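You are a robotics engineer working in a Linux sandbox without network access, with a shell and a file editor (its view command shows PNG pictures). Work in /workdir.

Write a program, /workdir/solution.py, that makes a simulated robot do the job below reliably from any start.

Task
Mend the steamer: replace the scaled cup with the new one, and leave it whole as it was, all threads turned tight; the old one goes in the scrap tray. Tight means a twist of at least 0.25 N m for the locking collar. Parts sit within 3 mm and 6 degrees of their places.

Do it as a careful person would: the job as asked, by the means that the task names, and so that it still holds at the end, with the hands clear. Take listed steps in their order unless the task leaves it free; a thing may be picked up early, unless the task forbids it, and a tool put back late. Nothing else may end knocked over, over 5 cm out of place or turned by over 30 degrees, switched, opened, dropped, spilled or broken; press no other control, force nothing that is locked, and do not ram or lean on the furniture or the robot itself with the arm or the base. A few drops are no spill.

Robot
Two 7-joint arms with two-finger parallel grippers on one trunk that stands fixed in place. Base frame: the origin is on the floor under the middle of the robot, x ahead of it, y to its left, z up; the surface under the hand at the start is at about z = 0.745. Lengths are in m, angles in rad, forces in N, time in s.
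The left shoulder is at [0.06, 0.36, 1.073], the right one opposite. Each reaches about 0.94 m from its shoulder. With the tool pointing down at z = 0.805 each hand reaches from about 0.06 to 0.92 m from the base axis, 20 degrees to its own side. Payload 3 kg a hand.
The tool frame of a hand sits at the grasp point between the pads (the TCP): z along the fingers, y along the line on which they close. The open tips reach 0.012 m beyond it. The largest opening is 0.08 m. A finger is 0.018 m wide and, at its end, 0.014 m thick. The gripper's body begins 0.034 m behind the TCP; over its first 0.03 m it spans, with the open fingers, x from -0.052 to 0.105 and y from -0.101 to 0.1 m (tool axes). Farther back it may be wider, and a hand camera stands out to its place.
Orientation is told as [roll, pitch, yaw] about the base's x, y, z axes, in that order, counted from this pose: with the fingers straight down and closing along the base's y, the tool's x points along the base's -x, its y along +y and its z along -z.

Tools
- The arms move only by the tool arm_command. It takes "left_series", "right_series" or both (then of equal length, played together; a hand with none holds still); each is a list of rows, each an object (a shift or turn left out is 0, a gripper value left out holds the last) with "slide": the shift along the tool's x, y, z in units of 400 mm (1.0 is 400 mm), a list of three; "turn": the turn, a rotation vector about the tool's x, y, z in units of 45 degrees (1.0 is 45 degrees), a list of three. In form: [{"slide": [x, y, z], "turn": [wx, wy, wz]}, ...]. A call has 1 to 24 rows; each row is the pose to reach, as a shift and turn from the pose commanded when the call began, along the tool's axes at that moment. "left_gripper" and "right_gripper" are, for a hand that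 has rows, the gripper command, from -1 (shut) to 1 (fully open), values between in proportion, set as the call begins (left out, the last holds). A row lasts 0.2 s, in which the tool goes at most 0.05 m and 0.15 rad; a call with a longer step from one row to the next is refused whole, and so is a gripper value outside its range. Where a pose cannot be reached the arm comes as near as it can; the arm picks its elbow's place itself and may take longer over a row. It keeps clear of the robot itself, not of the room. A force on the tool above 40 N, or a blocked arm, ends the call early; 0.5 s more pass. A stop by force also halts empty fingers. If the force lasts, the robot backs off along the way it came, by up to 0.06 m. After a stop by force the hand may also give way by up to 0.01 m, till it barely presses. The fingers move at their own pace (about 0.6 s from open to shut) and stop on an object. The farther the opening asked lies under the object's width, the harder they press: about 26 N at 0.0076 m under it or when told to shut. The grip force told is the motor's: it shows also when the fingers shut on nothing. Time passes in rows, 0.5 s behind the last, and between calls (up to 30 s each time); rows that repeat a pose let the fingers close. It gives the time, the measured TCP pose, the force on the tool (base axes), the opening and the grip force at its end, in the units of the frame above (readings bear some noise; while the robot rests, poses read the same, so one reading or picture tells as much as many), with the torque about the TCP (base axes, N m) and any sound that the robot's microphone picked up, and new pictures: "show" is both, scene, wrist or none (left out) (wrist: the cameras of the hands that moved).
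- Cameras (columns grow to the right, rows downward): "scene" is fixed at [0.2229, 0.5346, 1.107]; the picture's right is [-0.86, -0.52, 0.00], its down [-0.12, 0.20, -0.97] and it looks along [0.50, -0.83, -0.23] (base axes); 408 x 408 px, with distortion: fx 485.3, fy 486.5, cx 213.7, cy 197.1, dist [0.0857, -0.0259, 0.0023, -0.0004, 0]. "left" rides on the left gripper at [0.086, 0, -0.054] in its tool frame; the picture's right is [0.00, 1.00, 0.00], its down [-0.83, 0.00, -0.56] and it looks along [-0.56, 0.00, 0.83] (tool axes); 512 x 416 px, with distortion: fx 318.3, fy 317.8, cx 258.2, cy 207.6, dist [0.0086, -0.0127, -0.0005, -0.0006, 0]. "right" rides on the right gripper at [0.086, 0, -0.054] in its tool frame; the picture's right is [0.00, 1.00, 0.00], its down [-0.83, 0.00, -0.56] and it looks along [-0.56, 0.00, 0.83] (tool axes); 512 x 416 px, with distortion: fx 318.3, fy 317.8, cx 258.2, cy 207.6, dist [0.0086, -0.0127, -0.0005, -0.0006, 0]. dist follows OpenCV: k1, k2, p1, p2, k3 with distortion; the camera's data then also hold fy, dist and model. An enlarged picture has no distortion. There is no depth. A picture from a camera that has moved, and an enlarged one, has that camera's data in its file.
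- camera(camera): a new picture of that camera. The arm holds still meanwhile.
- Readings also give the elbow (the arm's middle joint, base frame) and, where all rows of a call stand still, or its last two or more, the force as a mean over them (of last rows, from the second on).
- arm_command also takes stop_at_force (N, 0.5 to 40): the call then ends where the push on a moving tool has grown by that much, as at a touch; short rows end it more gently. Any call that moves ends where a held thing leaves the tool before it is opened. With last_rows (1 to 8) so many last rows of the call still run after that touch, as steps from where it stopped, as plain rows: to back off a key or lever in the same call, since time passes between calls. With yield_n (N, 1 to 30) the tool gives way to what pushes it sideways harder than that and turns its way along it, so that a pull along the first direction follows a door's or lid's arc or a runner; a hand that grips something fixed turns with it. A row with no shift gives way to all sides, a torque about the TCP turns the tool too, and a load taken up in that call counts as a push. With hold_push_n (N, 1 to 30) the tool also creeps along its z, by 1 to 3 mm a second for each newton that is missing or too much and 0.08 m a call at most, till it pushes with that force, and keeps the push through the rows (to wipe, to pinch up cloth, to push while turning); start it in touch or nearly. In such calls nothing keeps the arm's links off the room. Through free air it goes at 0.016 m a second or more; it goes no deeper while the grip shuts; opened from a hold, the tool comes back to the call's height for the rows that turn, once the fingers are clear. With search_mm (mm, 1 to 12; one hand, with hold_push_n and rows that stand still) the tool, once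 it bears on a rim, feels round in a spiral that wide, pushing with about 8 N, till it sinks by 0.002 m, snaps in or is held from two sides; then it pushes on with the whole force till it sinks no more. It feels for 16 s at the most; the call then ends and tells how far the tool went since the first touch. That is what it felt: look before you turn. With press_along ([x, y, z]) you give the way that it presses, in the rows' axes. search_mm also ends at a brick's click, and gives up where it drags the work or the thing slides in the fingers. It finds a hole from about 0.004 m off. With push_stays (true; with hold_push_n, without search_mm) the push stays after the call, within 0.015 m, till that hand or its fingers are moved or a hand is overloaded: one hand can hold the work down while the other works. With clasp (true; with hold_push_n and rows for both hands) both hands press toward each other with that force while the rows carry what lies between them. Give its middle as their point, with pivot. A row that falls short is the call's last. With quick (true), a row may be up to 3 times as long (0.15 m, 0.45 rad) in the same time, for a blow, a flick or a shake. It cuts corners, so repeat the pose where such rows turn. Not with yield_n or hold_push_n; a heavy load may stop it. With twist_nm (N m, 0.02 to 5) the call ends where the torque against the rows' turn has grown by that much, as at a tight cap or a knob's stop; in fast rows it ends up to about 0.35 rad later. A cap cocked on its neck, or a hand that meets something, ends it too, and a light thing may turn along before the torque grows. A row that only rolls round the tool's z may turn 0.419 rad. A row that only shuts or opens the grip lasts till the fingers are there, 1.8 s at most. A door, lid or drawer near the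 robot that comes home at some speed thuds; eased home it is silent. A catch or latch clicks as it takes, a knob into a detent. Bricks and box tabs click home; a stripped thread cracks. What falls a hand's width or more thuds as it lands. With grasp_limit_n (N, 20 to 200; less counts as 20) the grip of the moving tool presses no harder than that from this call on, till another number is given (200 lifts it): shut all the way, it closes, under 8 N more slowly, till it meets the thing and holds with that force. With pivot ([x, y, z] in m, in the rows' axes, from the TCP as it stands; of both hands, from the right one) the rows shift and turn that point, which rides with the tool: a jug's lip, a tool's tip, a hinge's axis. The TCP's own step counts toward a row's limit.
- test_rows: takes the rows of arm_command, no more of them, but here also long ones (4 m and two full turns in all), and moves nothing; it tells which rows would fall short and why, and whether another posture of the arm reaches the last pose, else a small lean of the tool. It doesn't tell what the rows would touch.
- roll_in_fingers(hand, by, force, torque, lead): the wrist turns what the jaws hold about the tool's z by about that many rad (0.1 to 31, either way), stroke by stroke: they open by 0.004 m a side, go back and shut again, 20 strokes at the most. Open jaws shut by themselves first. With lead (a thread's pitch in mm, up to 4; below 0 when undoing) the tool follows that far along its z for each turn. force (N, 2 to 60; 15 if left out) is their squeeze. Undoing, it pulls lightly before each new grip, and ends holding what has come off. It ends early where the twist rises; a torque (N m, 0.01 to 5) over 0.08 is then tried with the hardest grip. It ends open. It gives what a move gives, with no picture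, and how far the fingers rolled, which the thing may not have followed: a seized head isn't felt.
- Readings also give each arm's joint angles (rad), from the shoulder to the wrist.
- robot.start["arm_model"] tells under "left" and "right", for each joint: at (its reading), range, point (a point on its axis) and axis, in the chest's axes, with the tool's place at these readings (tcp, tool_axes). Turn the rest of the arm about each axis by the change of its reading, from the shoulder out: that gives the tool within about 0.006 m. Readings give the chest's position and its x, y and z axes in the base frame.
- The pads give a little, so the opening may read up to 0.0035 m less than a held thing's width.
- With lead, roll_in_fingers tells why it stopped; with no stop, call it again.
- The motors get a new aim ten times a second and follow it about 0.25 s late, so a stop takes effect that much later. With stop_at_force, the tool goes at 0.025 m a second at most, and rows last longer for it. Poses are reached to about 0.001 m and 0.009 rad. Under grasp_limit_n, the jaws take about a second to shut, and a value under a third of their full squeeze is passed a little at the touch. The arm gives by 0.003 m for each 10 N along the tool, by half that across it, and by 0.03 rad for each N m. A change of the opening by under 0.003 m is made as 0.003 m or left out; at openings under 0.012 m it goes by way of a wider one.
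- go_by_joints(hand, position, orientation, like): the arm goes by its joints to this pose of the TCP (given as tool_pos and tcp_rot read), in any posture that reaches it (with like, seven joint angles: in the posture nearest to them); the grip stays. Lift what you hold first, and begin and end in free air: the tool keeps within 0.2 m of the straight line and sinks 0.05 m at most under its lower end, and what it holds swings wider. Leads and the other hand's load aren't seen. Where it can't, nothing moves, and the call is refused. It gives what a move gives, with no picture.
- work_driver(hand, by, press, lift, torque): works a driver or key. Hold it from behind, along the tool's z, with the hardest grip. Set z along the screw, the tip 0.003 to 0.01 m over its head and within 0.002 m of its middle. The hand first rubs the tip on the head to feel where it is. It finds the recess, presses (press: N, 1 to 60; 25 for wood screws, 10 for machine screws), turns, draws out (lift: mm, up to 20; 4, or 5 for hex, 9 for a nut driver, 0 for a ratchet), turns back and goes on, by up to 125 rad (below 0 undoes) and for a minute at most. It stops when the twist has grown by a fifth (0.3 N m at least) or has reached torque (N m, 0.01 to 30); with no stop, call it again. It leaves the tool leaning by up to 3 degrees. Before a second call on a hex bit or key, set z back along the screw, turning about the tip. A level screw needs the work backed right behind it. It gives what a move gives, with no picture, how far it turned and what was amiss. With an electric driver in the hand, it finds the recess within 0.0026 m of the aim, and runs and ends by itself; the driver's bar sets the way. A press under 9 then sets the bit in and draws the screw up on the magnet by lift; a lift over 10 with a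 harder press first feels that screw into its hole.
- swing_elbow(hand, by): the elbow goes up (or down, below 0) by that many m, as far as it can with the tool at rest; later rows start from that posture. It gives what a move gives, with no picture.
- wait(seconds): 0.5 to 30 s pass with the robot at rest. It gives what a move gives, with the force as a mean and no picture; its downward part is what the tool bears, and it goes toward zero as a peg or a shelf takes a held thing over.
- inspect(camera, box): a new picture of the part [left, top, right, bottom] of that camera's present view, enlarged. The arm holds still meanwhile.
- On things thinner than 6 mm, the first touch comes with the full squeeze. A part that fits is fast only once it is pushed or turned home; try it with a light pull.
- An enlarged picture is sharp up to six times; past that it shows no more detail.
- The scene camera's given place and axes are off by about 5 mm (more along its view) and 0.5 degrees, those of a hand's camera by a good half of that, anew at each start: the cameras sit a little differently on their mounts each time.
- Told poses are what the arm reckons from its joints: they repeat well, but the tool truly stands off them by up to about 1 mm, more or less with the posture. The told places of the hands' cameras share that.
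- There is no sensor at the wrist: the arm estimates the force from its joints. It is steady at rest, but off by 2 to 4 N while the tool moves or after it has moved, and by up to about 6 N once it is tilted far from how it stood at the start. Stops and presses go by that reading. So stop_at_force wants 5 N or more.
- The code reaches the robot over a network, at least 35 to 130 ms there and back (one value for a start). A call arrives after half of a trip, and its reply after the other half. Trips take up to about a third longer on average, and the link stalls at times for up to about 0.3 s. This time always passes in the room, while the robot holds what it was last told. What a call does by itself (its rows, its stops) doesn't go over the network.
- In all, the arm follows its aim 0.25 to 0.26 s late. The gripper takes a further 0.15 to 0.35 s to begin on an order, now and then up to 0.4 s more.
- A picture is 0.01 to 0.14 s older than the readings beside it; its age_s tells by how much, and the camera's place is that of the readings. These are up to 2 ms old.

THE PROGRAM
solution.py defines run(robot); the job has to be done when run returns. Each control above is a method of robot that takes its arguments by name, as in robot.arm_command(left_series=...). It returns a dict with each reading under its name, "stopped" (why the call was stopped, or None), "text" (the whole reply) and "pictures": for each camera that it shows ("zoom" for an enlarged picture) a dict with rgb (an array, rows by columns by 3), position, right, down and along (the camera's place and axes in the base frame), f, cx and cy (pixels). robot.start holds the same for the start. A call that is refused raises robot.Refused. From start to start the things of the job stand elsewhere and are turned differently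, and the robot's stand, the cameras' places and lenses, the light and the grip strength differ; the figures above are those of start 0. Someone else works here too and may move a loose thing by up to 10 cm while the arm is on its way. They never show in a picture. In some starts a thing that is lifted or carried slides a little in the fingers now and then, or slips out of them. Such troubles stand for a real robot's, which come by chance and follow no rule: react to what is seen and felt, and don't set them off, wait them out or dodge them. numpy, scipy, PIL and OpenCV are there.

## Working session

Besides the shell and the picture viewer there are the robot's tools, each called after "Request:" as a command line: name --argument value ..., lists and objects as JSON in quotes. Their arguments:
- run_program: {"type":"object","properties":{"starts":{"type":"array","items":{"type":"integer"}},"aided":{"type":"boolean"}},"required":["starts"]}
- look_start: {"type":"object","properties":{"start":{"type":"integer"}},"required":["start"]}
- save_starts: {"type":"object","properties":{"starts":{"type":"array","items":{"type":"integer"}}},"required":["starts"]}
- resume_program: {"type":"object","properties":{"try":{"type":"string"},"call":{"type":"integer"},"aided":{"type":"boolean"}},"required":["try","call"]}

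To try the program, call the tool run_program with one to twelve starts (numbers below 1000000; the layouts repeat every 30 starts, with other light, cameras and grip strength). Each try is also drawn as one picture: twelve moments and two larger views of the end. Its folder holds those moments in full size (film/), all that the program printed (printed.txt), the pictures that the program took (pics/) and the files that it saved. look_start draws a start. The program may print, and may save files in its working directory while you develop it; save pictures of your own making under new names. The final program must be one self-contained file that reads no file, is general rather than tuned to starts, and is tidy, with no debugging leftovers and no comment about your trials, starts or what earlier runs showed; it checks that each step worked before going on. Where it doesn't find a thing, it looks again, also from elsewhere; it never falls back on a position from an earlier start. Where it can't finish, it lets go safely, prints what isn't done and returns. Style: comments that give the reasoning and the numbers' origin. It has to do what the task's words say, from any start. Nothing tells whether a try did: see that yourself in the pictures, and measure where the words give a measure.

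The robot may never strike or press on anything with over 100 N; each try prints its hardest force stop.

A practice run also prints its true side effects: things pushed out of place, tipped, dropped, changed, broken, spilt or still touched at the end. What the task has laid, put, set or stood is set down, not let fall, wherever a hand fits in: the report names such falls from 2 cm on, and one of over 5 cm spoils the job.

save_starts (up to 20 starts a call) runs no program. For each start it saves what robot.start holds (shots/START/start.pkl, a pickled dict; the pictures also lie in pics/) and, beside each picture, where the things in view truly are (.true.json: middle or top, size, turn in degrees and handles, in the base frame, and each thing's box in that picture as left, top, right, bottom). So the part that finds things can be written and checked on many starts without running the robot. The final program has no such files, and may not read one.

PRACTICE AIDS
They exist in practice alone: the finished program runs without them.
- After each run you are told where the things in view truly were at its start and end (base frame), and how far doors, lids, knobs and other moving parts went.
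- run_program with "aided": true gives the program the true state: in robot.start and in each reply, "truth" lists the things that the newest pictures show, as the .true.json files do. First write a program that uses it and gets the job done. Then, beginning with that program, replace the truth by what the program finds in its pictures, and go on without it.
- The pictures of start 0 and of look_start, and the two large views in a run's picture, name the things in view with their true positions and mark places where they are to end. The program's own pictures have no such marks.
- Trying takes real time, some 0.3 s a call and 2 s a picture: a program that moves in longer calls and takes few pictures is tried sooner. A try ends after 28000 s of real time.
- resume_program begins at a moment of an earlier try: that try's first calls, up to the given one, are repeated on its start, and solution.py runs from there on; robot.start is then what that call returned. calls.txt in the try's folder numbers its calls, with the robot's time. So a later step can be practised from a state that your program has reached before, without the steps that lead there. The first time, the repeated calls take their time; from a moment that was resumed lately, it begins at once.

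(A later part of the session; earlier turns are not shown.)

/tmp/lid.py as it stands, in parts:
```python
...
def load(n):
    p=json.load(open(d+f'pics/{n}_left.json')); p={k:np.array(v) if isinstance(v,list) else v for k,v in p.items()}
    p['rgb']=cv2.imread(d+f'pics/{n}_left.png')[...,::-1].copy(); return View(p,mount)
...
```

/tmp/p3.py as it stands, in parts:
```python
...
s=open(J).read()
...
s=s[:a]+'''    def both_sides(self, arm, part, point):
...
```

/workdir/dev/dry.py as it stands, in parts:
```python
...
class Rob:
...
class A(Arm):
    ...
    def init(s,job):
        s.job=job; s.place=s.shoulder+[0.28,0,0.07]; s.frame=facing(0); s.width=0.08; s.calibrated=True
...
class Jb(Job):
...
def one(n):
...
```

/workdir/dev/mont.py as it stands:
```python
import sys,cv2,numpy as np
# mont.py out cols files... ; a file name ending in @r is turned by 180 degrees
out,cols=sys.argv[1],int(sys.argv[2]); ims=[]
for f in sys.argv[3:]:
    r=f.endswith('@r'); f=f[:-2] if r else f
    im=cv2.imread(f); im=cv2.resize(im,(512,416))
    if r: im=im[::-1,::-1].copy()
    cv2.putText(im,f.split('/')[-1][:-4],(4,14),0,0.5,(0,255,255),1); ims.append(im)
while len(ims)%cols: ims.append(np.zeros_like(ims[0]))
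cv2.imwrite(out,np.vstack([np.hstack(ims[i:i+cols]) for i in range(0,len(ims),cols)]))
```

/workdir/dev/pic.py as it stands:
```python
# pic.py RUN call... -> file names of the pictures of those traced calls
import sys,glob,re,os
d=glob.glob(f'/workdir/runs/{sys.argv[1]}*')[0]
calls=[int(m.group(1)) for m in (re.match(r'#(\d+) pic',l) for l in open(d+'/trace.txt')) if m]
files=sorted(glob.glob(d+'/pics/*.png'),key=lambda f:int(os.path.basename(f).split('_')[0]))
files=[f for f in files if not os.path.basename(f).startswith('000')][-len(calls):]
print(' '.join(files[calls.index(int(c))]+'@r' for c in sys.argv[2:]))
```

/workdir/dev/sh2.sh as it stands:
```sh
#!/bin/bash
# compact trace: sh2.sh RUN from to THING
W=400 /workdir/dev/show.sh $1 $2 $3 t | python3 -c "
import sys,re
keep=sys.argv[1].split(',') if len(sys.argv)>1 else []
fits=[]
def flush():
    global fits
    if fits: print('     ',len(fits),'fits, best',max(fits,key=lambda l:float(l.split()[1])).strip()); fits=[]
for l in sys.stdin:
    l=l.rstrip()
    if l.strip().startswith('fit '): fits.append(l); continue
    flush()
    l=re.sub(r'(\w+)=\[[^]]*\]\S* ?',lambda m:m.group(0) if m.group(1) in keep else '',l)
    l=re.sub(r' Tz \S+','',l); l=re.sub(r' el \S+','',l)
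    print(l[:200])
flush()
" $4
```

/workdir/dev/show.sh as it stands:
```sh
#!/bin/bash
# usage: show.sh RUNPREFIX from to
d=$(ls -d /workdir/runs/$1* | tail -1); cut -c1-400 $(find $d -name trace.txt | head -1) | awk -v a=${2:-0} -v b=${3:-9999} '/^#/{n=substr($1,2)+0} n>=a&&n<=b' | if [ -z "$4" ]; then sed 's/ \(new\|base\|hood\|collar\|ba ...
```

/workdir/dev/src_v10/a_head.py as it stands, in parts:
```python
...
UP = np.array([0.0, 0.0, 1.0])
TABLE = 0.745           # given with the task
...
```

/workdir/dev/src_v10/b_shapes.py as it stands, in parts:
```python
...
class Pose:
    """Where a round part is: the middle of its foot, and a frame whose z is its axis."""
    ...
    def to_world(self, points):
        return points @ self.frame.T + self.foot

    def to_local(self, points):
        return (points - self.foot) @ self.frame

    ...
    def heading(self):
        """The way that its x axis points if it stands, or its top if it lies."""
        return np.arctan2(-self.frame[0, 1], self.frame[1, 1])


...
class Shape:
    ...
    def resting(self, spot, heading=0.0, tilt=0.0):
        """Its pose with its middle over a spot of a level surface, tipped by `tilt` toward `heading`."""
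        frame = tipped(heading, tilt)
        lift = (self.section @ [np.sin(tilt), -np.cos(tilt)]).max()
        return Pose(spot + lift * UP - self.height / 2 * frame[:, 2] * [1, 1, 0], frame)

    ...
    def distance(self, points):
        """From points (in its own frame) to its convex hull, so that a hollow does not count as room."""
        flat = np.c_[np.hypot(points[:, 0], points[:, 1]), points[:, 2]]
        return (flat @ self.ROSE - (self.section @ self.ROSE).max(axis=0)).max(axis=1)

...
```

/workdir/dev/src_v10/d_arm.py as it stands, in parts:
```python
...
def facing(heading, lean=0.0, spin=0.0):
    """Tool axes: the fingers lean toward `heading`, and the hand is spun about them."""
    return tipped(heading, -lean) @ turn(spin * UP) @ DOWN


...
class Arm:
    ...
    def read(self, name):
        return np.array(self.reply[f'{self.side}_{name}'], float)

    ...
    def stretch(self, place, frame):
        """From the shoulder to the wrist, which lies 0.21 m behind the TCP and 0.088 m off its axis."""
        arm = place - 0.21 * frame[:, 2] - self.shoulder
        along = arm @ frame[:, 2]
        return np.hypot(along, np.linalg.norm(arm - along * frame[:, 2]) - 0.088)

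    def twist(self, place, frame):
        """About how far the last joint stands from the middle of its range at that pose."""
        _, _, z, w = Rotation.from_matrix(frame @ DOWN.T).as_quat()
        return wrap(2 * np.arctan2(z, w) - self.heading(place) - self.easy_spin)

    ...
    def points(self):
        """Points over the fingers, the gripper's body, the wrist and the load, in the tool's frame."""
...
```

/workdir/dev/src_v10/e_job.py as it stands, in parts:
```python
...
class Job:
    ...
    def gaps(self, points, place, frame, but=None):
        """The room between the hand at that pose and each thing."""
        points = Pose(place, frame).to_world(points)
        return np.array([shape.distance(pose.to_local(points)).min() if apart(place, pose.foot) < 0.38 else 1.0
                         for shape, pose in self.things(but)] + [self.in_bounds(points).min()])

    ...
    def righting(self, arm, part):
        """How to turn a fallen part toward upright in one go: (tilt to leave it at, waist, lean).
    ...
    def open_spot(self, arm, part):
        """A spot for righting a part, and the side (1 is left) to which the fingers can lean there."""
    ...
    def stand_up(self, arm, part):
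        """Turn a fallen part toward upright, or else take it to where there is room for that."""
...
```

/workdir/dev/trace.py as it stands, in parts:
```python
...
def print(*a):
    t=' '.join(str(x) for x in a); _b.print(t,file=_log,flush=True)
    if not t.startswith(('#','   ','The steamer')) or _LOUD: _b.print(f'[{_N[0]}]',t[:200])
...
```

```bash
cd /workdir; cat dev/dry3.py; cat dev/trace.py; dev/sh2.sh 072_start108 199 225 sca
```

```text
exec(open('/workdir/dev/dry.py').read().split("def one(n)")[0])
def one(n):
    S,N=layout(n); r=Rob(); j=Jb(r); j.left,j.right=j.arms=A(r,'left'),A(r,'right')
    for a in j.arms: a.init(j)
    j.base=Pose([*S,BOARD]); j.tray=np.array([*(S+[-.085,-.275]),TRAY_FLOOR]); j.new_cup.pose=Pose([*N,BOARD]); j.leaflet=j.base.foot+[.155,.14,0]
    g=lattice(np.arange(.25,1.0,.01),np.arange(-.75,.75,.01),[TABLE]); d=abs(g[:,:2]-(S-.02))-[.15,.34]
    seen=(g[:,0]>0.345+0.2*abs(g[:,1]))&(abs(g[:,1])<0.49+0.25*(g[:,0]-0.5))
    wood=seen&(np.linalg.norm(np.maximum(d,0),axis=1)>0.055); board=(d<-0.045).all(axis=1)
    j.spots=g[wood]; g[board,2]=BOARD
    j.note=None; j.path=[]; j.gap=j.stretch=1.0
    for p in (j.hood,j.collar,j.basket): j.take_off(p)
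    ims=[]
    for arm in j.arms:
        im=np.full((230,380,3),255,np.uint8); P=lambda p:(int(190-p[1]*300),int(310-p[0]*300)); pts=arm.points()
        for p in g[(wood|board)&(np.round(g[:,0]*100)%2==0)&(np.round(g[:,1]*100)%2==0)]:
            ok=0
            for side in (-1,1):
                pose=p+0.026*UP,facing(arm.heading(p)+side*np.pi/2,0.9,np.pi)
                ok+=arm.stretch(*pose)<0.7 and j.gaps(pts,*pose).min()>0.015
            cv2.circle(im,P(p),2,((230,230,230),(120,220,250),(0,190,0))[ok],-1)
        cv2.circle(im,P([0,0]),150,(0,0,0),1); cv2.circle(im,P(arm.shoulder),126,(200,0,0),1); cv2.line(im,P([0,S[1]+.36*arm.outward]),P([1,S[1]+.36*arm.outward]),(0,0,200),1)
        for sh,p in j.things(): cv2.circle(im,P(p.foot),int(sh.radius*300),(0,0,0),1)
        j.old_cup.pose=Pose([*(S+[-.04,-.12]),BOARD]); j.old_cup.lost=True; sp,sd=j.open_spot(arm,j.old_cup); cv2.circle(im,P(sp),5,(0,0,255),-1); h=arm.heading(sp)-sd*np.pi/2; cv2.line(im,P(sp),P(sp[:2]+.2*np.array([np.cos(h),np.sin(h)])),(0,0,255),2)
        cv2.putText(im,f'{n} {arm.side}',(4,14),0,.5,(0,0,0)); ims.append(im)
    return np.hstack(ims)
if __name__=='__main__':
    ims=Pool(2).map(one,[0,2,5,7,9,12,15,18,21,26]); cv2.imwrite('/workdir/dev/m.png',np.vstack([np.hstack(ims[i:i+2]) for i in range(0,10,2)]))

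# ---- development tracing (not part of the final program)
import sys as _sys, time as _time, pickle as _pickle
import builtins as _b
_log=open('trace.txt','w')
def print(*a):
    t=' '.join(str(x) for x in a); _b.print(t,file=_log,flush=True)
    if not t.startswith(('#','   ','The steamer')) or _LOUD: _b.print(f'[{_N[0]}]',t[:200])
_LOUD=False; _N=[0]
def _f(v,n=4): return '['+' '.join(f'%.{n}f'%x for x in v)+']'
class _Proxy:
    def __init__(s,r): s.r=r; s.start=r.start; s.Refused=r.Refused; s.n=0; s.truth={}
    def __getattr__(s,name):
        def call(**k):
            o=getattr(s.r,name)(**k); s.n+=1; _N[0]=s.n
            fr=_sys._getframe(1); names=[]
            while fr and len(names)<5:
                if fr.f_code.co_name not in('play','move','<lambda>','<listcomp>','look'): names.append(fr.f_code.co_name)
                fr=fr.f_back
            h=k.get('camera') or ('left' if name=='wait' else None) or k.get('hand') or ('left' if 'left_series' in k else 'right')
            if name=='test_rows':
                if 'short' in o['text']: print(f'#{s.n} test',o['text'][:150])
            elif name in('camera','inspect'):
                s.truth={t['name']:t for t in o.get('truth') or [] if 'centre' in t}
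                print(f'#{s.n} pic {h}','<'.join(names[:3]),' '.join(f"{n.split()[-1] if 'cup' not in n else n[:3]}={_f(t['centre'],3)}{t['tilt'] or ''}y{t['yaw']:.0f}" for n,t in s.truth.items() if n not in('leaflet','grey work board')))
            else:
                L=[l for l in o['text'].split('\n') if not l.startswith(('left_','right_','chest','t:','truth','pictures')) and 'joints allow' not in l and 'stops so far' not in l]
                L=' | '.join(L).replace("; the commanded pose now lies on the row's line, as far along as the tool got",'').replace('the force on the tool changed by as much as was asked','force')
                print(f'#{s.n} {o["t"]} {h[0]}','<'.join(names[:3]),_f(o[h+'_tool_pos']),_f(o[h+'_tcp_rot'],2),'F',_f(o[h+'_force'],0),'Tz %.2f'%o[h+'_torque'][2],'w',o[h+'_grip_width'],'el %.2f'%o[h+'_elbow'][1],'q'+_f(o[h+'_joint angles'],1),L[:300])
            return o
        return call
def _wrap(name,show):
    f=globals()[name]
    def g(*a,**k):
        r=f(*a,**k)
        if 'find_held' not in [x.name for x in __import__('traceback').extract_stack(limit=5)]: print('      ',name,show(r,a))
        return r
    globals()[name]=g
_wrap('fit',lambda r,a:'%.2f %s'%(r[0],_f(r[1].foot)))
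_wrap('find_held',lambda r,a:'%.2f %s tilt %.1f  shift %s'%(r[0],_f(r[1].foot),np.degrees(r[1].tilt),_f((r[1].foot-a[2].foot)@a[3].frame*1e3,1)))
_wrap('calibrate',lambda r,a:'%.2f %s %s'%(r[0],_f(r[1]*1e3,1),_f(r[2].foot)))
_wrap('find_tray',lambda r,a:r)
_run=run
def run(robot):
    _run(_Proxy(robot))

# state snapshots at each step, and resuming from them
def _state(job):
    P=lambda p: p and (p.foot,p.frame)
    return dict(parts=[(P(p.pose),p.fallen,job.stack.get(p)) for p in job.parts],order=[job.parts.index(p) for p in job.stack],wound=job.wound,base=P(job.base),tray=job.tray,
                spots=None if job.spots is None else job.spots.astype('f4'),arms=[(a.mount,a.calibrated) for a in job.arms])
def _restore(job,s):
    P=lambda p: p and Pose(*p)
    for p,(pose,fallen,_) in zip(job.parts,s['parts']): p.pose,p.fallen=P(pose),fallen; p.lost=bool(fallen and pose and pose[0][2]>0.81)
    job.stack={job.parts[i]:s['parts'][i][2] for i in s['order']}
    job.threaded=s["wound"]>0; job.wound,job.base,job.tray,job.spots=s["wound"],P(s['base']),s['tray'],s['spots'].astype(float)
    job.leaflet=job.base.foot+[0.155,0.14,0]
    for a,(m,c) in zip(job.arms,s['arms']): a.mount,a.calibrated=m,c
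_RESUME=None; _STOP=99; _JOB=[None]; _PATCH=None
_steps=Job.steps
def _steps2(job):
    _JOB[0]=job; states={}
    if _RESUME: _restore(job,_RESUME[1])
    if _PATCH: _PATCH(job)
    for i,st in enumerate(_steps(job)):
        if _RESUME and i<_RESUME[0]: continue
        if i>_STOP: return
        states[i]=(_N[0],st[0],_state(job)); _pickle.dump(states,open('states.pkl','wb'))
        yield st
Job.steps=_steps2
#199 pic right look_at<both_sides<second_look sca=[0.687 -0.483 0.771]90y150 
      112 fits, best fit 0.57 [0.6748 -0.5064 0.7699]
! second scaled cup 0.57 1.57 0.36 1.99
! fallen scaled cup [ 0.688 -0.483  0.77 ] [90. 61.]
#201 353.6 r _move2<go<travel [0.6882 -0.4831 0.8230] [0.01 0.00 1.06] F [-1 -2 1] w 0.0714 q[-0.3 0.6 0.1 1.9 -0.1 0.7 -1.2]
#202 354.5 r set_fingers<approach<stand_up [0.6880 -0.4831 0.8231] [0.01 0.00 1.06] F [-1 -2 1] w 0.0714 q[-0.3 0.6 0.1 1.9 -0.1 0.7 -1.2]
#203 pic right approach<stand_up<find_upright sca=[0.687 -0.483 0.771]90y150 
      1 fits, best fit 0.53 [0.6751 -0.5059 0.7694]
#204 357.8 r _move2<approach<stand_up [0.6889 -0.4829 0.7698] [-0.00 -0.00 1.06] F [-1 -0 3] w 0.0714 q[-0.3 0.7 0.1 1.8 -0.1 0.6 -1.2]
#205 359.5 r set_fingers<shut_on<stand_up [0.6890 -0.4829 0.7699] [-0.00 -0.00 1.06] F [-1 -0 3] w 0.0512 q[-0.3 0.7 0.1 1.8 -0.1 0.6 -1.2]
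#206 361.2 r _move2<go<stand_up [0.6882 -0.4825 0.7951] [-0.00 -0.00 1.06] F [0 1 1] w 0.051 q[-0.3 0.7 0.1 1.8 -0.1 0.6 -1.2]
#208 362.7 r _move2<go<travel [0.6708 -0.5203 0.7961] [-0.00 -0.00 1.00] F [1 1 0] w 0.051 q[-0.4 0.7 0.1 1.9 -0.1 0.6 -1.2]
#209 pic right set_down<stand_up<find_upright sca=[0.671 -0.521 0.797]90y147 
       find_held 0.62 [0.6570 -0.5427 0.7975] tilt 91.3  shift [-1.1 -1.3 -1.4]
#210 364.4 r _move2<go<set_down [0.6700 -0.5202 0.7827] [-0.01 -0.02 1.00] F [0 -0 2] w 0.051 q[-0.4 0.7 0.1 1.9 -0.1 0.6 -1.2]
#211 366.1 r _move2<lower<set_down [0.6696 -0.5204 0.7705] [-0.01 -0.02 1.00] F [1 0 3] w 0.051 q[-0.4 0.7 0.1 1.9 -0.1 0.5 -1.2] stopped in row 5 (right hand): force
#212 367.2 r set_fingers<let_go<set_down [0.6695 -0.5205 0.7705] [-0.01 -0.02 1.00] F [0 -0 4] w 0.0721 q[-0.4 0.7 0.1 1.9 -0.1 0.5 -1.2]
#213 368.9 r _move2<go<let_go [0.6686 -0.5214 0.8238] [-0.01 -0.02 1.00] F [-0 -0 1] w 0.0721 q[-0.4 0.6 0.1 1.9 -0.1 0.6 -1.2]
#214 370.1 r _move2<go<travel [0.6663 -0.5248 0.8807] [-0.00 -0.00 1.00] F [1 -1 2] w 0.0721 q[-0.4 0.5 0.1 1.9 -0.1 0.7 -1.2]
#215 pic right look_at<close_look<see_part sca=[0.660 -0.514 0.771]90y147 
      55 fits, best fit 0.64 [0.6462 -0.5362 0.7700]
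#216 372.4 r _move2<go<travel [0.6577 -0.5186 0.8788] [0.01 0.00 1.00] F [2 -1 2] w 0.0721 q[-0.4 0.5 0.1 2.0 -0.1 0.7 -1.2]
#217 pic right look_at<close_look<second_look sca=[0.660 -0.514 0.771]90y147 
      56 fits, best fit 0.65 [0.6461 -0.5362 0.7699]
#218 378.9 r _move2<go<travel [0.6609 -0.5034 0.8881] [0.00 0.00 -1.55] F [0 -0 1] w 0.0721 q[0.1 0.5 -0.3 2.0 0.2 0.7 1.2]
#219 pic right look_at<both_sides<second_look sca=[0.660 -0.514 0.771]90y147 
#220 384.0 r _move2<go<travel [0.6560 -0.5218 0.8883] [-0.00 0.01 1.04] F [1 -1 1] w 0.0721 q[-0.4 0.4 0.1 2.0 -0.1 0.7 -1.2]
#221 pic right look_at<both_sides<second_look sca=[0.660 -0.514 0.771]90y147 
      112 fits, best fit 0.59 [0.6462 -0.5365 0.7697]
! second scaled cup 0.59 1.57 0.28 2.01
! fallen scaled cup [ 0.661 -0.514  0.77 ] [90. 57.]
#223 388.8 r _move2<go<travel [0.6606 -0.5137 0.8224] [0.00 -0.00 1.01] F [2 -1 2] w 0.0721 q[-0.4 0.6 0.1 1.9 -0.1 0.6 -1.2]
#224 389.6 r set_fingers<approach<stand_up [0.6606 -0.5136 0.8227] [0.00 -0.00 1.01] F [2 -1 2] w 0.0721 q[-0.4 0.6 0.1 1.9 -0.1 0.6 -1.2]
#225 pic right approach<stand_up<find_upright sca=[0.660 -0.514 0.771]90y147 
      1 fits, best fit 0.54 [0.6466 -0.5358 0.7695]
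```

```bash
cd /workdir; cat dev/dry.py | head -60
```

```text
# kinematic dry run of the carries over all layouts
import sys,json,glob,pickle,numpy as np,cv2
from multiprocessing import Pool
src=''.join(open(f).read() for f in sorted(glob.glob('/workdir/src/[a-e]_*.py'))); exec(src)
class Rob:
    def __init__(s): s.start=pickle.load(open('/workdir/shots/0/start.pkl','rb'))
class A(Arm):
    place=frame=width=None
    def init(s,job):
        s.job=job; s.place=s.shoulder+[0.28,0,0.07]; s.frame=facing(0); s.width=0.08; s.calibrated=True
    def move(s,place,frame=None,pace=0.04,**k):
        frame=s.frame if frame is None else frame; a=s.place; n=int(np.linalg.norm(place-a)/0.01)+1; ax=s.swing(place,frame)[1]
        for i in range(1,n+1):
            s.place,s.frame=a+(place-a)*i/n,ax(i/n)
            if s.load:
                f=s.load_pose().foot; s.job.path.append((s.load.name,f,np.linalg.norm(place-a)/n/pace*0.2))
                if apart(f,s.job.base.foot)>0.05:
                    pts=s.points(); s.job.gap=min(s.job.gap,s.job.gaps(pts,s.place,s.frame).min())
        s.job.stretch=max(s.job.stretch,s.stretch(place,frame)); return False
    def reaches(s,*a): return True
    def tuck_elbow(s,*a): pass
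    def look(s): return None
    def set_fingers(s,o): s.width=max(o,s.span)
    def roll(s,*a,**k): return False,0
class Jb(Job):
    def see_steamer(s,a): pass
    def see_tray(s,a): pass
    def see_part(s,a,p): pass
    def see_load(s,a,v): pass
    def steamer_in(s,a,v): return True
    def scrapped(s,a): return True
    def lower(s,arm,h): arm.move(arm.place-(arm.load_pose().foot[2]-h)*UP,pace=0.004); return 0
    def approach(s,arm,part,place,frame,width=None):
        s.travel(arm,s.before(part,place,frame),frame); arm.span=part.width; arm.move(place,frame)
        if part is s.new_cup: s.note=(arm.side[0],round(float(s.gaps(arm.points(),place,frame,part).min()),3),round(float(arm.stretch(place,frame)),3),round(float(np.arccos(min(1,-frame[2,2]))),2))
    def unscrew(s,arm):
        s.stack[s.collar]=s.collar.rest; place=s.base.foot+(0.081+0.059)*UP; h=arm.heading(place)+arm.easy_spin+STROKE/2
        arm.place,arm.frame=place,facing(h); arm.width=arm.span=0.055; s.threaded=False
        s.take_up(arm,s.collar,COLLAR.resting(s.base.raised(s.collar.rest).foot,h))
def layout(n):
    T={}
    for f in glob.glob(f'/workdir/shots/{n}/pics/*.true.json'):
        d=json.load(open(f)); d=d if isinstance(d,list) else d.get('things',d)
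        for t in d: T[t['name']]=t
    g=lambda n:np.array((T[n].get('centre') or T[n].get('middle'))[:2])
    return g('locking collar' if 'locking collar' in T else 'face hood'),g('new cup')
def one(n):
    S,N=layout(n); r=Rob(); j=Jb(r); j.left,j.right=j.arms=A(r,'left'),A(r,'right')
    for a in j.arms: a.init(j)
    j.base=Pose([*S,BOARD]); j.tray=np.array([*(S+[-.085,-.275]),TRAY_FLOOR]); j.new_cup.pose=Pose([*N,BOARD]); j.leaflet=j.base.foot+[.155,.14,0]
    g=lattice(np.arange(.25,1.0,.01),np.arange(-.75,.75,.01),[TABLE]); d=abs(g[:,:2]-(S-.02))-[.15,.34]
    seen=(g[:,0]>0.345+0.2*abs(g[:,1]))&(abs(g[:,1])<0.49+0.25*(g[:,0]-0.5))
    wood=seen&(np.linalg.norm(np.maximum(d,0),axis=1)>0.055); board=(d<-0.045).all(axis=1)
    g[board,2]=BOARD; j.spots=g[wood|(board&BOARDS)]
    j.note=None; j.path=[]; j.gap=j.stretch=1.0; j.stretch=0; parked={}; err=''
    try:
        for p in (j.hood,j.collar,j.basket): j.take_off(p); parked[p.name]=p.pose.foot
        j.scrap()
        for p in (j.new_cup,j.basket,j.collar,j.hood): j.put_in(p)
    except Mishap as e: err=str(e)
```

```bash
cd /workdir; cat > dev/opt.py <<'E'
# offline: the options of stand_up for a fallen part in a saved state
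import sys
exec(open('/workdir/dev/dry.py').read().split("def one(n)")[0])
def state(tr,step):
    d=sorted(glob.glob(f'/workdir/runs/{tr}*'))[-1]; s=pickle.load(open(d+'/states.pkl','rb'))[step][2]
    r=Rob(); j=Jb(r); j.left,j.right=j.arms=A(r,'left'),A(r,'right')
    for a in j.arms: a.init(j)
    P=lambda p: p and Pose(*p)
    for p,(pose,fallen,_) in zip(j.parts,s['parts']): p.pose,p.fallen=P(pose),fallen
    j.stack={j.parts[i]:s['parts'][i][2] for i in s['order']}
    j.base,j.tray,j.spots=P(s['base']),s['tray'],s['spots'].astype(float); j.path=[]; j.gap=j.stretch=1
    return j
class Done(Exception): pass
def show(j,arm,part):
    def choose(arm,options,but=None):
        pts=arm.points(); out=[]
        for o in options:
            p=o[1][0]
            out.append((o[0],arm.stretch(*p),arm.twist(*p),j.gaps(pts,*p,but).min(),j.gaps(pts[pts[:,2]<-0.03],*p).min(),Pose(*p).to_world(pts)[:,2].min()-TABLE,o[3],o[4]))
        for o in sorted(out)[:5]: print('  cost %.1f stretch %.3f twist %.2f gap %.4f body %.4f table %.4f waist %.3f goal %.2f'%o)
        print('  best body',max(o[4] for o in out)); raise Done
    j.choose=choose
    try: j.stand_up(arm,part)
    except Done: pass
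if __name__=='__main__':
  for tr,step,name,side,xyz,tilt,h in (('072_start108',4,'old_cup','right',[.661,-.514,TABLE],90,57),('072_start112',5,'new_cup','right',[.668,-.526,TABLE],90,-106),('072_start119',2,'collar','left',[.555,.019,TABLE],102,-19),('072_start120',2,'collar','right',[.558,-.17,TABLE],102,47)):
    j=state(tr,step); p=getattr(j,name); j.stack.pop(p,None); p.pose=p.shape.resting(np.array(xyz),np.radians(h),np.radians(tilt)); p.fallen=True
    arm=getattr(j,side); print(tr,j.base.foot,j.tray,'ahead',arm.heading(np.array(xyz)),j.righting(arm,p)); show(j,arm,p)
E
OMP_NUM_THREADS=1 python3 dev/opt.py
```

```text
072_start108 [0.71121189 0.00737541 0.75350453] [ 0.6225 -0.26    0.7575] ahead -0.25084255213141254 (np.float64(0.0), np.float64(0.044), np.float64(0.45))
  cost 0.0 stretch 0.585 twist -2.71 gap 0.0655 body 0.0067 table 0.0109 waist 0.044 goal 0.00
  cost 1.0 stretch 0.540 twist -2.68 gap 0.0548 body 0.0080 table 0.0140 waist 0.027 goal 1.57
  cost 1.0 stretch 0.540 twist 0.46 gap 0.0343 body 0.0080 table 0.0140 waist 0.027 goal 1.57
  cost 1.8 stretch 0.505 twist -2.68 gap 0.0569 body 0.0079 table 0.0043 waist 0.027 goal 1.57
  cost 1.8 stretch 0.505 twist 0.46 gap 0.0359 body 0.0079 table 0.0043 waist 0.027 goal 1.57
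  best body 0.031000000000000038
072_start112 [ 0.6600506  -0.03877209  0.75474302] [ 0.575  -0.3125  0.7575] ahead -0.2665303680972598 (np.float64(0.0), np.float64(0.044), np.float64(0.45))
  cost 0.0 stretch 0.560 twist 0.80 gap -0.0001 body -0.0001 table 0.0109 waist 0.044 goal 0.00
  cost 1.0 stretch 0.550 twist -2.37 gap 0.0564 body 0.0080 table 0.0140 waist 0.027 goal 1.57
  cost 1.0 stretch 0.550 twist 0.77 gap 0.0564 body 0.0080 table 0.0140 waist 0.027 goal 1.57
  cost 1.8 stretch 0.515 twist -2.37 gap 0.0575 body 0.0080 table 0.0043 waist 0.027 goal 1.57
  cost 1.8 stretch 0.515 twist 0.77 gap 0.0655 body 0.0080 table 0.0043 waist 0.027 goal 1.57
  best body 0.031000000000000038
072_start119 [0.76057515 0.01021491 0.75284914] [ 0.67375 -0.26125  0.7575 ] ahead -0.6032298529246848 (np.float64(0.0), np.float64(0.053), np.float64(0.45))
  cost 1.0 stretch 0.517 twist -2.08 gap 0.0423 body -0.0027 table 0.0208 waist 0.033 goal 1.78
  cost 1.0 stretch 0.517 twist 1.06 gap 0.0917 body -0.0027 table 0.0208 waist 0.033 goal 1.78
  cost 1.8 stretch 0.482 twist -2.08 gap 0.0560 body -0.0055 table 0.0167 waist 0.033 goal 1.78
  cost 1.8 stretch 0.482 twist 1.06 gap 0.1003 body -0.0055 table 0.0167 waist 0.033 goal 1.78
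  cost 2.6 stretch 0.456 twist -2.08 gap 0.0723 body -0.0093 table 0.0132 waist 0.033 goal 1.78
  best body 0.0002660947872447708
072_start120 [ 0.76016746 -0.09193094  0.75306535] [ 0.67    -0.35625  0.7575 ] ahead 0.3644798748180562 (np.float64(0.0), np.float64(0.053), np.float64(0.45))
  cost 1.0 stretch 0.450 twist -0.33 gap 0.0465 body -0.0027 table 0.0208 waist 0.033 goal 1.78
  cost 1.0 stretch 0.450 twist 2.81 gap 0.0465 body -0.0027 table 0.0208 waist 0.033 goal 1.78
  cost 1.8 stretch 0.416 twist -0.33 gap 0.0492 body -0.0053 table 0.0151 waist 0.033 goal 1.78
  cost 1.8 stretch 0.416 twist 2.81 gap 0.0492 body -0.0053 table 0.0151 waist 0.033 goal 1.78
  cost 2.6 stretch 0.391 twist -0.33 gap 0.0510 body -0.0087 table 0.0101 waist 0.033 goal 1.78
  best body 0.0002660947872447292
```

```bash
cd /workdir; dev/sh2.sh 072_start112 200 322 new | cut -c1-190 | grep -v "^ *[0-9]* fits" | head -120
```

```text
#200 pic right look_at<both_sides<second_look new=[0.697 0.066 0.780]90y97 
! second new cup 0.55 1.57 0.57 1.56
! fallen new cup [0.697 0.066 0.78 ] [  90. -173.]
#202 341.0 r _move2<go<travel [0.6976 0.0654 0.8593] [0.00 -0.00 -1.08] F [0 -0 0] w 0.0718 q[0.7 1.0 -0.1 1.1 0.1 1.0 1.6]
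#203 342.3 r _move2<go<travel [0.6976 0.0653 0.8532] [-0.01 0.01 -1.45] F [0 1 0] w 0.0718 q[0.7 1.0 -0.2 1.1 0.2 1.0 2.0]
#204 343.3 r _move2<go<travel [0.6972 0.0659 0.8334] [0.00 0.00 -1.45] F [-0 0 -0] w 0.0718 q[0.7 1.0 -0.2 1.1 0.2 1.0 2.0]
#205 344.0 r set_fingers<approach<stand_up [0.6972 0.0660 0.8334] [0.00 0.00 -1.45] F [0 0 -0] w 0.0718 q[0.7 1.0 -0.2 1.1 0.2 1.0 2.0]
#206 pic right approach<stand_up<find_upright new=[0.697 0.066 0.780]90y97 
#207 346.3 r _move2<approach<stand_up [0.6977 0.0667 0.8035] [0.00 0.00 -1.46] F [-1 0 -1] w 0.0718 q[0.7 1.1 -0.2 1.1 0.2 1.0 2.0]
#208 348.0 r set_fingers<shut_on<stand_up [0.6977 0.0668 0.8035] [0.00 0.00 -1.46] F [-1 0 -1] w 0.0534 q[0.7 1.1 -0.2 1.1 0.2 1.0 2.0]
#209 349.6 r _move2<go<stand_up [0.6977 0.0666 0.8278] [0.00 0.00 -1.46] F [-0 0 -2] w 0.0534 q[0.7 1.0 -0.2 1.1 0.2 1.0 2.0]
#211 351.2 r _move2<go<travel [0.6967 0.0667 0.9092] [0.00 -0.00 -1.46] F [-0 0 -1] w 0.0534 q[0.7 0.9 -0.2 1.1 0.2 1.1 2.0]
#212 356.6 r _move2<go<travel [0.6775 -0.3668 0.9092] [0.00 -0.01 1.45] F [0 0 -2] w 0.0534 q[-0.2 0.4 0.2 2.0 -0.1 0.8 -1.4]
#213 359.2 r _move2<go<travel [0.6707 -0.5316 0.9089] [0.00 0.00 2.56] F [0 2 -3] w 0.0534 q[-0.5 0.5 0.3 1.9 -0.2 0.8 -2.7]
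#214 360.1 r tuck_elbow<travel<set_down [0.6707 -0.5316 0.9088] [0.00 0.00 2.56] F [0 2 -3] w 0.0534 q[-0.5 0.5 0.3 1.9 -0.2 0.8 -2.7] right hand out of reach, approached as far as the arm c
#215 361.7 r _move2<go<travel [0.6701 -0.5313 0.8192] [0.00 0.01 2.55] F [0 -0 -0] w 0.0534 q[-0.5 0.6 0.3 1.9 -0.2 0.7 -2.7]
#216 362.5 r tuck_elbow<travel<set_down [0.6700 -0.5313 0.8194] [0.00 0.01 2.55] F [0 -0 -1] w 0.0534 q[-0.5 0.6 0.3 1.9 -0.2 0.7 -2.7] right hand out of reach, approached as far as the arm 
#217 pic right set_down<stand_up<find_upright new=[0.669 -0.531 0.796]90y-33 
       find_held 0.63 [0.6529 -0.5540 0.7963] tilt 90.9  shift [-1.3 2.0 0.1]
#218 364.1 r _move2<go<set_down [0.6693 -0.5280 0.8061] [-0.02 0.17 2.52] F [0 0 -1] w 0.0534 q[-0.4 0.6 0.2 2.0 -0.4 0.4 -2.5]
#219 365.7 r _move2<lower<set_down [0.6702 -0.5277 0.7944] [-0.02 0.17 2.52] F [0 -0 -1] w 0.0534 q[-0.4 0.6 0.2 2.0 -0.4 0.4 -2.5] stopped in row 5 (right hand): force
#220 366.9 r set_fingers<let_go<set_down [0.6702 -0.5276 0.7944] [-0.02 0.17 2.52] F [0 -0 -1] w 0.0718 q[-0.4 0.6 0.2 2.0 -0.4 0.4 -2.5]
#221 368.0 r _move2<go<let_go [0.6652 -0.5249 0.8233] [-0.02 0.17 2.52] F [1 -0 -1] w 0.0718 q[-0.5 0.6 0.2 2.0 -0.3 0.4 -2.5]
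#222 371.4 r _move2<go<travel [0.6672 -0.5352 0.8804] [0.00 -0.00 0.98] F [-0 -1 -0] w 0.0718 q[-0.3 0.5 -0.0 1.9 0.0 0.8 -1.3]
#223 pic right look_at<close_look<see_part new=[0.671 -0.528 0.771]90y-35 
#224 373.8 r _move2<go<travel [0.6702 -0.5268 0.8786] [-0.01 0.00 0.98] F [0 -1 -1] w 0.0718 q[-0.2 0.5 -0.0 1.9 0.0 0.7 -1.3]
#225 pic right look_at<close_look<second_look new=[0.671 -0.528 0.771]90y-35 
#226 380.0 r _move2<go<travel [0.6712 -0.5172 0.8881] [-0.00 0.00 -1.56] F [0 1 -2] w 0.0718 q[0.2 0.5 -0.5 1.9 0.3 0.8 1.1]
#227 pic right look_at<both_sides<second_look new=[0.671 -0.528 0.771]90y-35 
#228 385.0 r _move2<go<travel [0.6663 -0.5361 0.8879] [-0.00 0.00 1.03] F [-0 1 0] w 0.0718 q[-0.3 0.5 -0.0 1.9 0.0 0.8 -1.3]
#229 pic right look_at<both_sides<second_look new=[0.671 -0.528 0.771]90y-35 
! second new cup 0.31 1.57 0.27 2.0
#230 391.2 r _move2<go<travel [0.6299 -0.5539 0.9537] [0.01 -0.00 0.52] F [-1 1 -1] w 0.0718 q[-0.2 0.3 -0.1 2.0 0.1 0.9 -0.9]
#231 pic right look_at<<genexpr><guesses new=[0.671 -0.528 0.771]90y-35 
#232 402.0 r _move2<go<travel [0.6610 -0.5344 0.8892] [0.00 0.01 1.04] F [-0 1 -1] w 0.0718 q[-0.3 0.5 -0.0 1.9 0.0 0.8 -1.3]
#233 pic right look_at<close_look<see_part new=[0.671 -0.528 0.771]90y-35 
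#234 404.4 r _move2<go<travel [0.6679 -0.5254 0.8795] [0.00 -0.00 1.04] F [-0 -1 -1] w 0.0718 q[-0.3 0.5 -0.0 1.9 0.0 0.7 -1.3]
#235 pic right look_at<close_look<second_look new=[0.671 -0.528 0.771]90y-35 
#236 410.6 r _move2<go<travel [0.6707 -0.5166 0.8881] [0.00 -0.00 -1.57] F [-2 1 -1] w 0.0718 q[0.2 0.5 -0.5 1.9 0.3 0.8 1.1]
#237 pic right look_at<both_sides<second_look new=[0.671 -0.528 0.771]90y-35 
#238 415.7 r _move2<go<travel [0.6663 -0.5358 0.8882] [0.00 0.00 1.03] F [0 1 -1] w 0.0718 q[-0.2 0.5 -0.1 1.9 0.0 0.8 -1.3]
#239 pic right look_at<both_sides<second_look new=[0.671 -0.528 0.771]90y-35 
! second new cup 0.29 1.57 0.29 2.67
#240 422.8 r _move2<go<travel [0.6478 -0.4930 0.9537] [0.00 0.00 -1.08] F [-1 -1 -1] w 0.0718 q[0.1 0.3 -0.4 2.0 0.2 0.9 0.8]
#241 pic right look_at<<genexpr><guesses new=[0.671 -0.528 0.771]90y-35 
#242 437.5 r _move2<go<travel [0.5352 -0.4014 1.1206] [-0.00 0.00 -0.29] F [-0 0 -1] w 0.0718 q[0.2 -0.3 -0.3 2.2 -0.1 1.2 0.3]
#243 pic right overviews<guesses<see_part new=[0.671 -0.528 0.771]90y-35 
#244 454.2 r _move2<go<travel [0.7306 -0.3613 0.8887] [0.00 0.00 -1.57] F [-1 -0 -1] w 0.0718 q[0.3 0.6 -0.3 1.7 0.2 0.8 1.4]
#245 pic right look_at<close_look<see_part new=[0.671 -0.528 0.771]90y-35 
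#246 456.9 r _move2<go<travel [0.7285 -0.3586 0.8986] [-0.00 -0.00 -1.31] F [-1 0 -0] w 0.0718 q[0.2 0.6 -0.3 1.7 0.2 0.9 1.2]
#247 pic right look_at<both_sides<second_look new=[0.671 -0.528 0.771]90y-35 
#248 461.9 r _move2<go<travel [0.7276 -0.3776 0.8986] [0.01 -0.00 1.29] F [-0 1 -0] w 0.0718 q[-0.2 0.6 0.2 1.7 -0.1 0.9 -1.2]
#249 pic right look_at<both_sides<second_look new=[0.671 -0.528 0.771]90y-35 
! second new cup 0.0 None 0.27 1.97
#250 468.4 r _move2<go<travel [0.5802 -0.3547 0.8883] [-0.01 -0.01 -0.01] F [0 0 -0] w 0.0718 q[0.0 0.2 0.0 2.3 -0.0 0.6 0.0]
#251 pic right look_at<close_look<see_part new=[0.671 -0.528 0.771]90y-35 
#252 471.9 r _move2<go<travel [0.5830 -0.3471 0.8973] [0.00 0.01 -1.29] F [-0 -0 -0] w 0.0718 q[0.2 0.2 -0.1 2.3 0.1 0.6 1.3]
#253 pic right look_at<both_sides<second_look new=[0.671 -0.528 0.771]90y-35 
#254 476.9 r _move2<go<travel [0.5836 -0.3655 0.8984] [0.00 0.00 1.31] F [-0 0 1] w 0.0718 q[-0.1 0.2 0.1 2.3 -0.0 0.6 -1.3]
#255 pic right look_at<both_sides<second_look new=[0.671 -0.528 0.771]90y-35 
! second new cup 0.0 None 0.36 1.19
#256 483.8 r _move2<go<travel [0.5055 -0.3995 1.1201] [0.00 0.00 -0.30] F [0 1 -0] w 0.0718 q[-0.2 -0.3 0.1 2.3 0.0 1.2 0.2]
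#257 pic right overviews<guesses<see_part new=[0.671 -0.528 0.771]90y-35 
#258 500.6 r _move2<go<travel [0.6507 -0.4228 0.8887] [-0.00 0.00 0.00] F [-2 0 -1] w 0.0718 q[-0.2 0.4 0.1 2.1 -0.1 0.7 -0.1]
#259 pic right look_at<close_look<see_part new=[0.671 -0.528 0.771]90y-35 
#260 505.1 r _move2<go<travel [0.6552 -0.4130 0.8988] [0.00 0.00 -1.41] F [1 -1 -1] w 0.0718 q[0.0 0.4 -0.1 2.0 0.1 0.7 1.3]
#261 pic right look_at<both_sides<second_look new=[0.671 -0.528 0.771]90y-35 
#262 510.1 r _move2<go<travel [0.6536 -0.4311 0.8980] [-0.00 -0.00 1.20] F [1 -0 -0] w 0.0718 q[-0.4 0.4 0.3 2.0 -0.2 0.7 -1.2]
#263 pic right look_at<both_sides<second_look new=[0.671 -0.528 0.771]90y-35 
! second new cup 0.0 None 0.08 1.22
#264 516.1 r _move2<go<travel [0.3563 -0.3989 1.1205] [-0.01 0.00 -0.30] F [1 0 -1] w 0.0718 q[-0.5 -0.9 0.3 2.7 0.2 1.3 -0.1]
#265 pic right overviews<guesses<see_part new=[0.671 -0.528 0.771]90y-35 
#266 542.7 r _move2<go<travel [0.6235 -0.2984 0.8893] [0.01 -0.00 0.27] F [0 1 -1] w 0.0718 q[-0.4 0.4 0.5 2.2 -0.3 0.7 0.0]
#267 543.7 r _move2<go<travel [0.6251 -0.2997 0.8894] [0.01 -0.00 0.27] F [1 1 0] w 0.0718 q[-0.4 0.4 0.5 2.1 -0.3 0.7 0.0]
#268 pic right look_at<close_look<see_part new=[0.671 -0.528 0.771]90y-35 
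#269 548.0 r _move2<go<travel [0.6212 -0.2911 0.8984] [-0.00 -0.01 -1.20] F [0 0 -1] w 0.0718 q[-0.1 0.3 0.3 2.2 -0.1 0.7 1.4]
#270 pic right look_at<both_sides<second_look new=[0.671 -0.528 0.771]90y-35 
#271 553.1 r _move2<go<travel [0.6237 -0.3091 0.8979] [0.01 -0.00 1.41] F [0 0 -0] w 0.0718 q[-0.6 0.4 0.7 2.1 -0.4 0.7 -1.1]
#272 pic right look_at<both_sides<second_look new=[0.671 -0.528 0.771]90y-35 
! second new cup 0.0 None 0.44 1.76
#273 559.5 r _move2<go<travel [0.3066 -0.5135 0.9414] [-0.21 -0.04 0.41] F [-0 -1 -1] w 0.0718 q[-1.5 -1.7 1.3 3.0 1.4 1.6 -1.8] right hand out of reach, approached as far as the arm can: ro
#274 560.3 r _move2<go<travel [0.3044 -0.5157 0.9424] [-0.21 -0.04 0.40] F [0 -1 0] w 0.0718 q[-1.5 -1.7 1.3 3.0 1.4 1.5 -1.8] right hand out of reach, approached as far as the arm can: row 
#275 561.1 r _move2<go<travel [0.3029 -0.5173 0.9435] [-0.21 -0.04 0.39] F [1 2 -1] w 0.0718 q[-1.5 -1.7 1.3 3.0 1.4 1.5 -1.8] right hand out of reach, approached as far as the arm can: row 
put on the new cup: the right arm cannot get to [ 0.18 -0.59  0.96]
#276 562.6 l back_off<attempt<run [0.3394 0.3793 1.1434] [0.00 -0.00 -0.00] F [1 0 1] w 0.0718 q[0.0 -0.9 -0.1 2.6 -0.1 1.4 -0.0]
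#277 563.5 r tuck_elbow<back_off<attempt [0.3029 -0.5172 0.9434] [-0.21 -0.04 0.39] F [1 2 -1] w 0.0718 q[-1.5 -1.7 1.3 3.0 1.4 1.5 -1.8] right hand out of reach, approached as far as the ar
#278 564.2 r set_fingers<back_off<attempt [0.3029 -0.5172 0.9434] [-0.21 -0.04 0.39] F [1 2 -1] w 0.0718 q[-1.5 -1.7 1.3 3.0 1.4 1.5 -1.8]
#279 566.0 r _move2<back_off<attempt [0.2978 -0.5104 0.9821] [-0.21 -0.05 0.39] F [0 -1 0] w 0.0718 q[-1.5 -1.6 1.1 3.0 1.2 1.5 -1.7]
#280 568.5 r _move2<go<travel [0.6669 -0.5347 0.8797] [0.01 0.00 0.98] F [-0 1 -0] w 0.0718 q[-2.3 -1.3 1.7 1.8 1.3 1.4 -1.9]
#281 570.3 r tuck_elbow<travel<look_at [0.6666 -0.5348 0.8800] [0.00 0.00 0.98] F [0 0 -0] w 0.0718 q[-2.8 -0.6 2.4 1.9 0.6 0.8 -1.6] right hand out of reach, approached as far as the arm ca
#282 pic right look_at<close_look<see_part new=[0.671 -0.528 0.771]90y-35 
#283 572.4 r _move2<go<travel [0.6707 -0.5273 0.8780] [0.00 0.00 0.98] F [-1 -1 -1] w 0.0718 q[-2.8 -0.6 2.4 1.9 0.6 0.8 -1.6]
#284 573.3 r tuck_elbow<travel<look_at [0.6707 -0.5273 0.8781] [0.00 0.00 0.98] F [0 -0 -0] w 0.0718 q[-2.8 -0.6 2.5 1.9 0.5 0.8 -1.6] right hand out of reach, approached as far as the arm c
#285 pic right look_at<close_look<second_look new=[0.671 -0.528 0.771]90y-35 
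#286 579.6 r _move2<go<travel [0.6707 -0.5167 0.8886] [0.00 -0.00 -1.57] F [-1 1 -1] w 0.0718 q[-2.4 -1.0 1.9 1.8 1.0 1.1 0.7]
#287 581.1 r tuck_elbow<travel<look_at [0.6708 -0.5169 0.8884] [0.00 -0.00 -1.57] F [-1 -1 0] w 0.0718 q[-2.8 -0.6 2.5 1.9 0.5 0.8 1.0] right hand out of reach, approached as far as the arm 
#288 pic right look_at<both_sides<second_look new=[0.671 -0.528 0.771]90y-35 
#289 586.2 r _move2<go<travel [0.6658 -0.5346 0.8875] [0.00 0.00 1.03] F [-0 0 -1] w 0.0718 q[-2.6 -0.7 2.2 1.9 0.7 0.9 -1.8]
#290 587.4 r tuck_elbow<travel<look_at [0.6657 -0.5347 0.8870] [0.00 0.00 1.03] F [-0 -1 -0] w 0.0718 q[-2.8 -0.6 2.5 1.9 0.5 0.8 -1.6] right hand out of reach, approached as far as the arm 
#291 pic right look_at<both_sides<second_look new=[0.671 -0.528 0.771]90y-35 
! second new cup 0.54 1.57 0.29 2.67
! fallen new cup [ 0.67  -0.528  0.771] [  90. -125.]
#293 592.1 r _move2<go<travel [0.6702 -0.5280 0.8241] [-0.00 -0.00 0.96] F [-0 1 -1] w 0.0718 q[-2.7 -0.8 2.4 1.9 0.7 0.8 -1.7]
#294 593.0 r tuck_elbow<travel<approach [0.6704 -0.5282 0.8240] [-0.00 -0.00 0.96] F [0 0 -2] w 0.0718 q[-2.8 -0.7 2.5 1.9 0.6 0.8 -1.6] right hand out of reach, approached as far as the arm
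#295 593.8 r set_fingers<approach<stand_up [0.6705 -0.5280 0.8241] [-0.00 -0.00 0.96] F [0 1 -2] w 0.0718 q[-2.8 -0.7 2.5 1.9 0.6 0.8 -1.6]
#296 pic right approach<stand_up<find_upright new=[0.671 -0.528 0.771]90y-35 
#297 596.9 r _move2<approach<stand_up [0.6697 -0.5279 0.7709] [0.01 -0.00 0.96] F [-0 1 -1] w 0.0718 q[-2.6 -1.0 2.3 1.8 1.0 0.8 -1.8]
#298 598.7 r set_fingers<shut_on<stand_up [0.6697 -0.5280 0.7708] [0.01 -0.00 0.96] F [-0 1 -1] w 0.0511 q[-2.6 -1.0 2.3 1.8 1.0 0.8 -1.8]
#299 600.3 r _move2<go<stand_up [0.6702 -0.5273 0.7958] [0.01 -0.00 0.96] F [-0 1 -1] w 0.0511 q[-2.6 -1.0 2.2 1.8 1.0 0.9 -1.8]
#301 605.7 r _move2<go<travel [0.6706 -0.5298 0.7960] [0.01 -0.01 -1.84] F [0 0 -0] w 0.0511 q[-2.4 -1.2 2.0 1.8 1.3 1.1 0.9]
#302 607.3 r tuck_elbow<travel<set_down [0.6707 -0.5301 0.7963] [0.01 -0.01 -1.85] F [-0 -1 -1] w 0.0511 q[-2.9 -0.8 2.6 1.8 0.6 0.7 1.2] right hand out of reach, approached as far as the ar
#303 pic right set_down<stand_up<find_upright new=[0.670 -0.531 0.796]90y164 
       find_held 0.75 [0.6623 -0.5582 0.7966] tilt 90.4  shift [-1.8 0.0 -0.3]
#304 608.9 r _move2<go<set_down [0.6705 -0.5276 0.7826] [0.01 0.00 -1.84] F [-0 0 -2] w 0.0511 q[-2.8 -0.8 2.5 1.8 0.7 0.7 1.1]
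#305 610.4 r _move2<lower<set_down [0.6706 -0.5271 0.7708] [0.01 0.00 -1.84] F [-0 0 -0] w 0.0511 q[-2.8 -0.9 2.4 1.8 0.8 0.7 1.1] stopped in row 5 (right hand): force
#306 611.5 r set_fingers<let_go<set_down [0.6706 -0.5270 0.7707] [0.01 0.00 -1.84] F [0 0 -0] w 0.0722 q[-2.8 -0.9 2.4 1.8 0.8 0.7 1.1]
#307 613.1 r _move2<go<let_go [0.6705 -0.5273 0.8244] [0.01 0.00 -1.84] F [-1 1 -1] w 0.0722 q[-2.6 -0.9 2.2 1.8 0.9 0.9 1.0]
#308 614.3 r _move2<go<travel [0.6699 -0.5302 0.8794] [-0.00 0.00 -1.85] F [-0 0 -1] w 0.0722 q[-2.5 -0.8 2.1 1.8 0.9 1.0 1.1]
#309 615.5 r tuck_elbow<travel<look_at [0.6703 -0.5299 0.8802] [-0.00 0.00 -1.85] F [-1 -0 -0] w 0.0722 q[-2.8 -0.6 2.5 1.9 0.5 0.8 1.2] right hand out of reach, approached as far as the arm
#310 pic right look_at<close_look<see_part new=[0.668 -0.527 0.771]90y164 
```

```bash
cd /workdir; cat > dev/opt2.py <<'E'
exec(open('/workdir/dev/opt.py').read().split("if __name__")[0])
j=state('072_start112',5); p=j.new_cup; p.pose=p.shape.resting(np.array([.668,-.526,TABLE]),-1.85,np.pi/2); arm=j.right
print(j.open_spot(arm,p)); pts=arm.points(); spot=j.open_spot(arm,p)[0]
for s in (-1,1):
    for lean,spin in ((0.9,0),(0.45,0),(1.1,np.pi)):
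        print(s,lean,j.gaps(pts,spot+0.025*UP,facing(arm.heading(spot)+s*np.pi/2,lean,spin),p).round(3))
for name in ('old_cup','collar','basket','lid','hood'):
    p=getattr(j,name)
    for tilt in p.tilts[1:]:
        p.pose=p.shape.resting(np.array([.5,-.5,TABLE]),1.2,tilt); goal,waist,slant=j.righting(arm,p)
        P=Pose(p.pose.to_world(waist*UP),facing(1.2+np.pi,slant)).to_world(pts[pts[:,2]<-0.03])
        print(name,round(tilt,2),np.round([goal,waist,slant],3),'body',p.shape.distance(p.pose.to_local(P)).min().round(4))
E
OMP_NUM_THREADS=1 python3 dev/opt2.py; python3 dev/mont.py dev/m.png 2 $(python3 dev/pic.py 072_start112 227 229 288 291)
```

```text
(array([ 0.67000002, -0.52999997,  0.745     ]), np.int64(-1))
-1 0.9 [0.09  1.    1.    1.    1.    0.041 0.038]
-1 0.45 [0.108 1.    1.    1.    1.    0.053 0.045]
-1 1.1 [0.08  1.    1.    1.    1.    0.039 0.033]
1 0.9 [ 0.169  1.     1.     1.     1.     0.114 -0.057]
1 0.45 [0.149 1.    1.    1.    1.    0.101 0.012]
1 1.1 [ 0.171  1.     1.     1.     1.     0.115 -0.076]
old_cup 1.57 [0.    0.044 0.45 ] body 0.0067
old_cup 3.14 [1.571 0.01  0.65 ] body 0.0171
collar 1.78 [0.    0.053 0.45 ] body 0.0054
collar 3.14 [1.78  0.007 0.55 ] body 0.0108
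basket 1.1 [0.    0.022 0.3  ] body 0.0099
basket 1.29 [0.    0.022 0.5  ] body 0.0099
basket 3.14 [1.69  0.009 0.6  ] body 0.0191
lid 2.37 [1.4   0.007 0.1  ] body 0.0166
hood 1.17 [0.5   0.009 0.5  ] body -0.0083
hood 3.14 [1.27  0.009 0.95 ] body 0.0108
```

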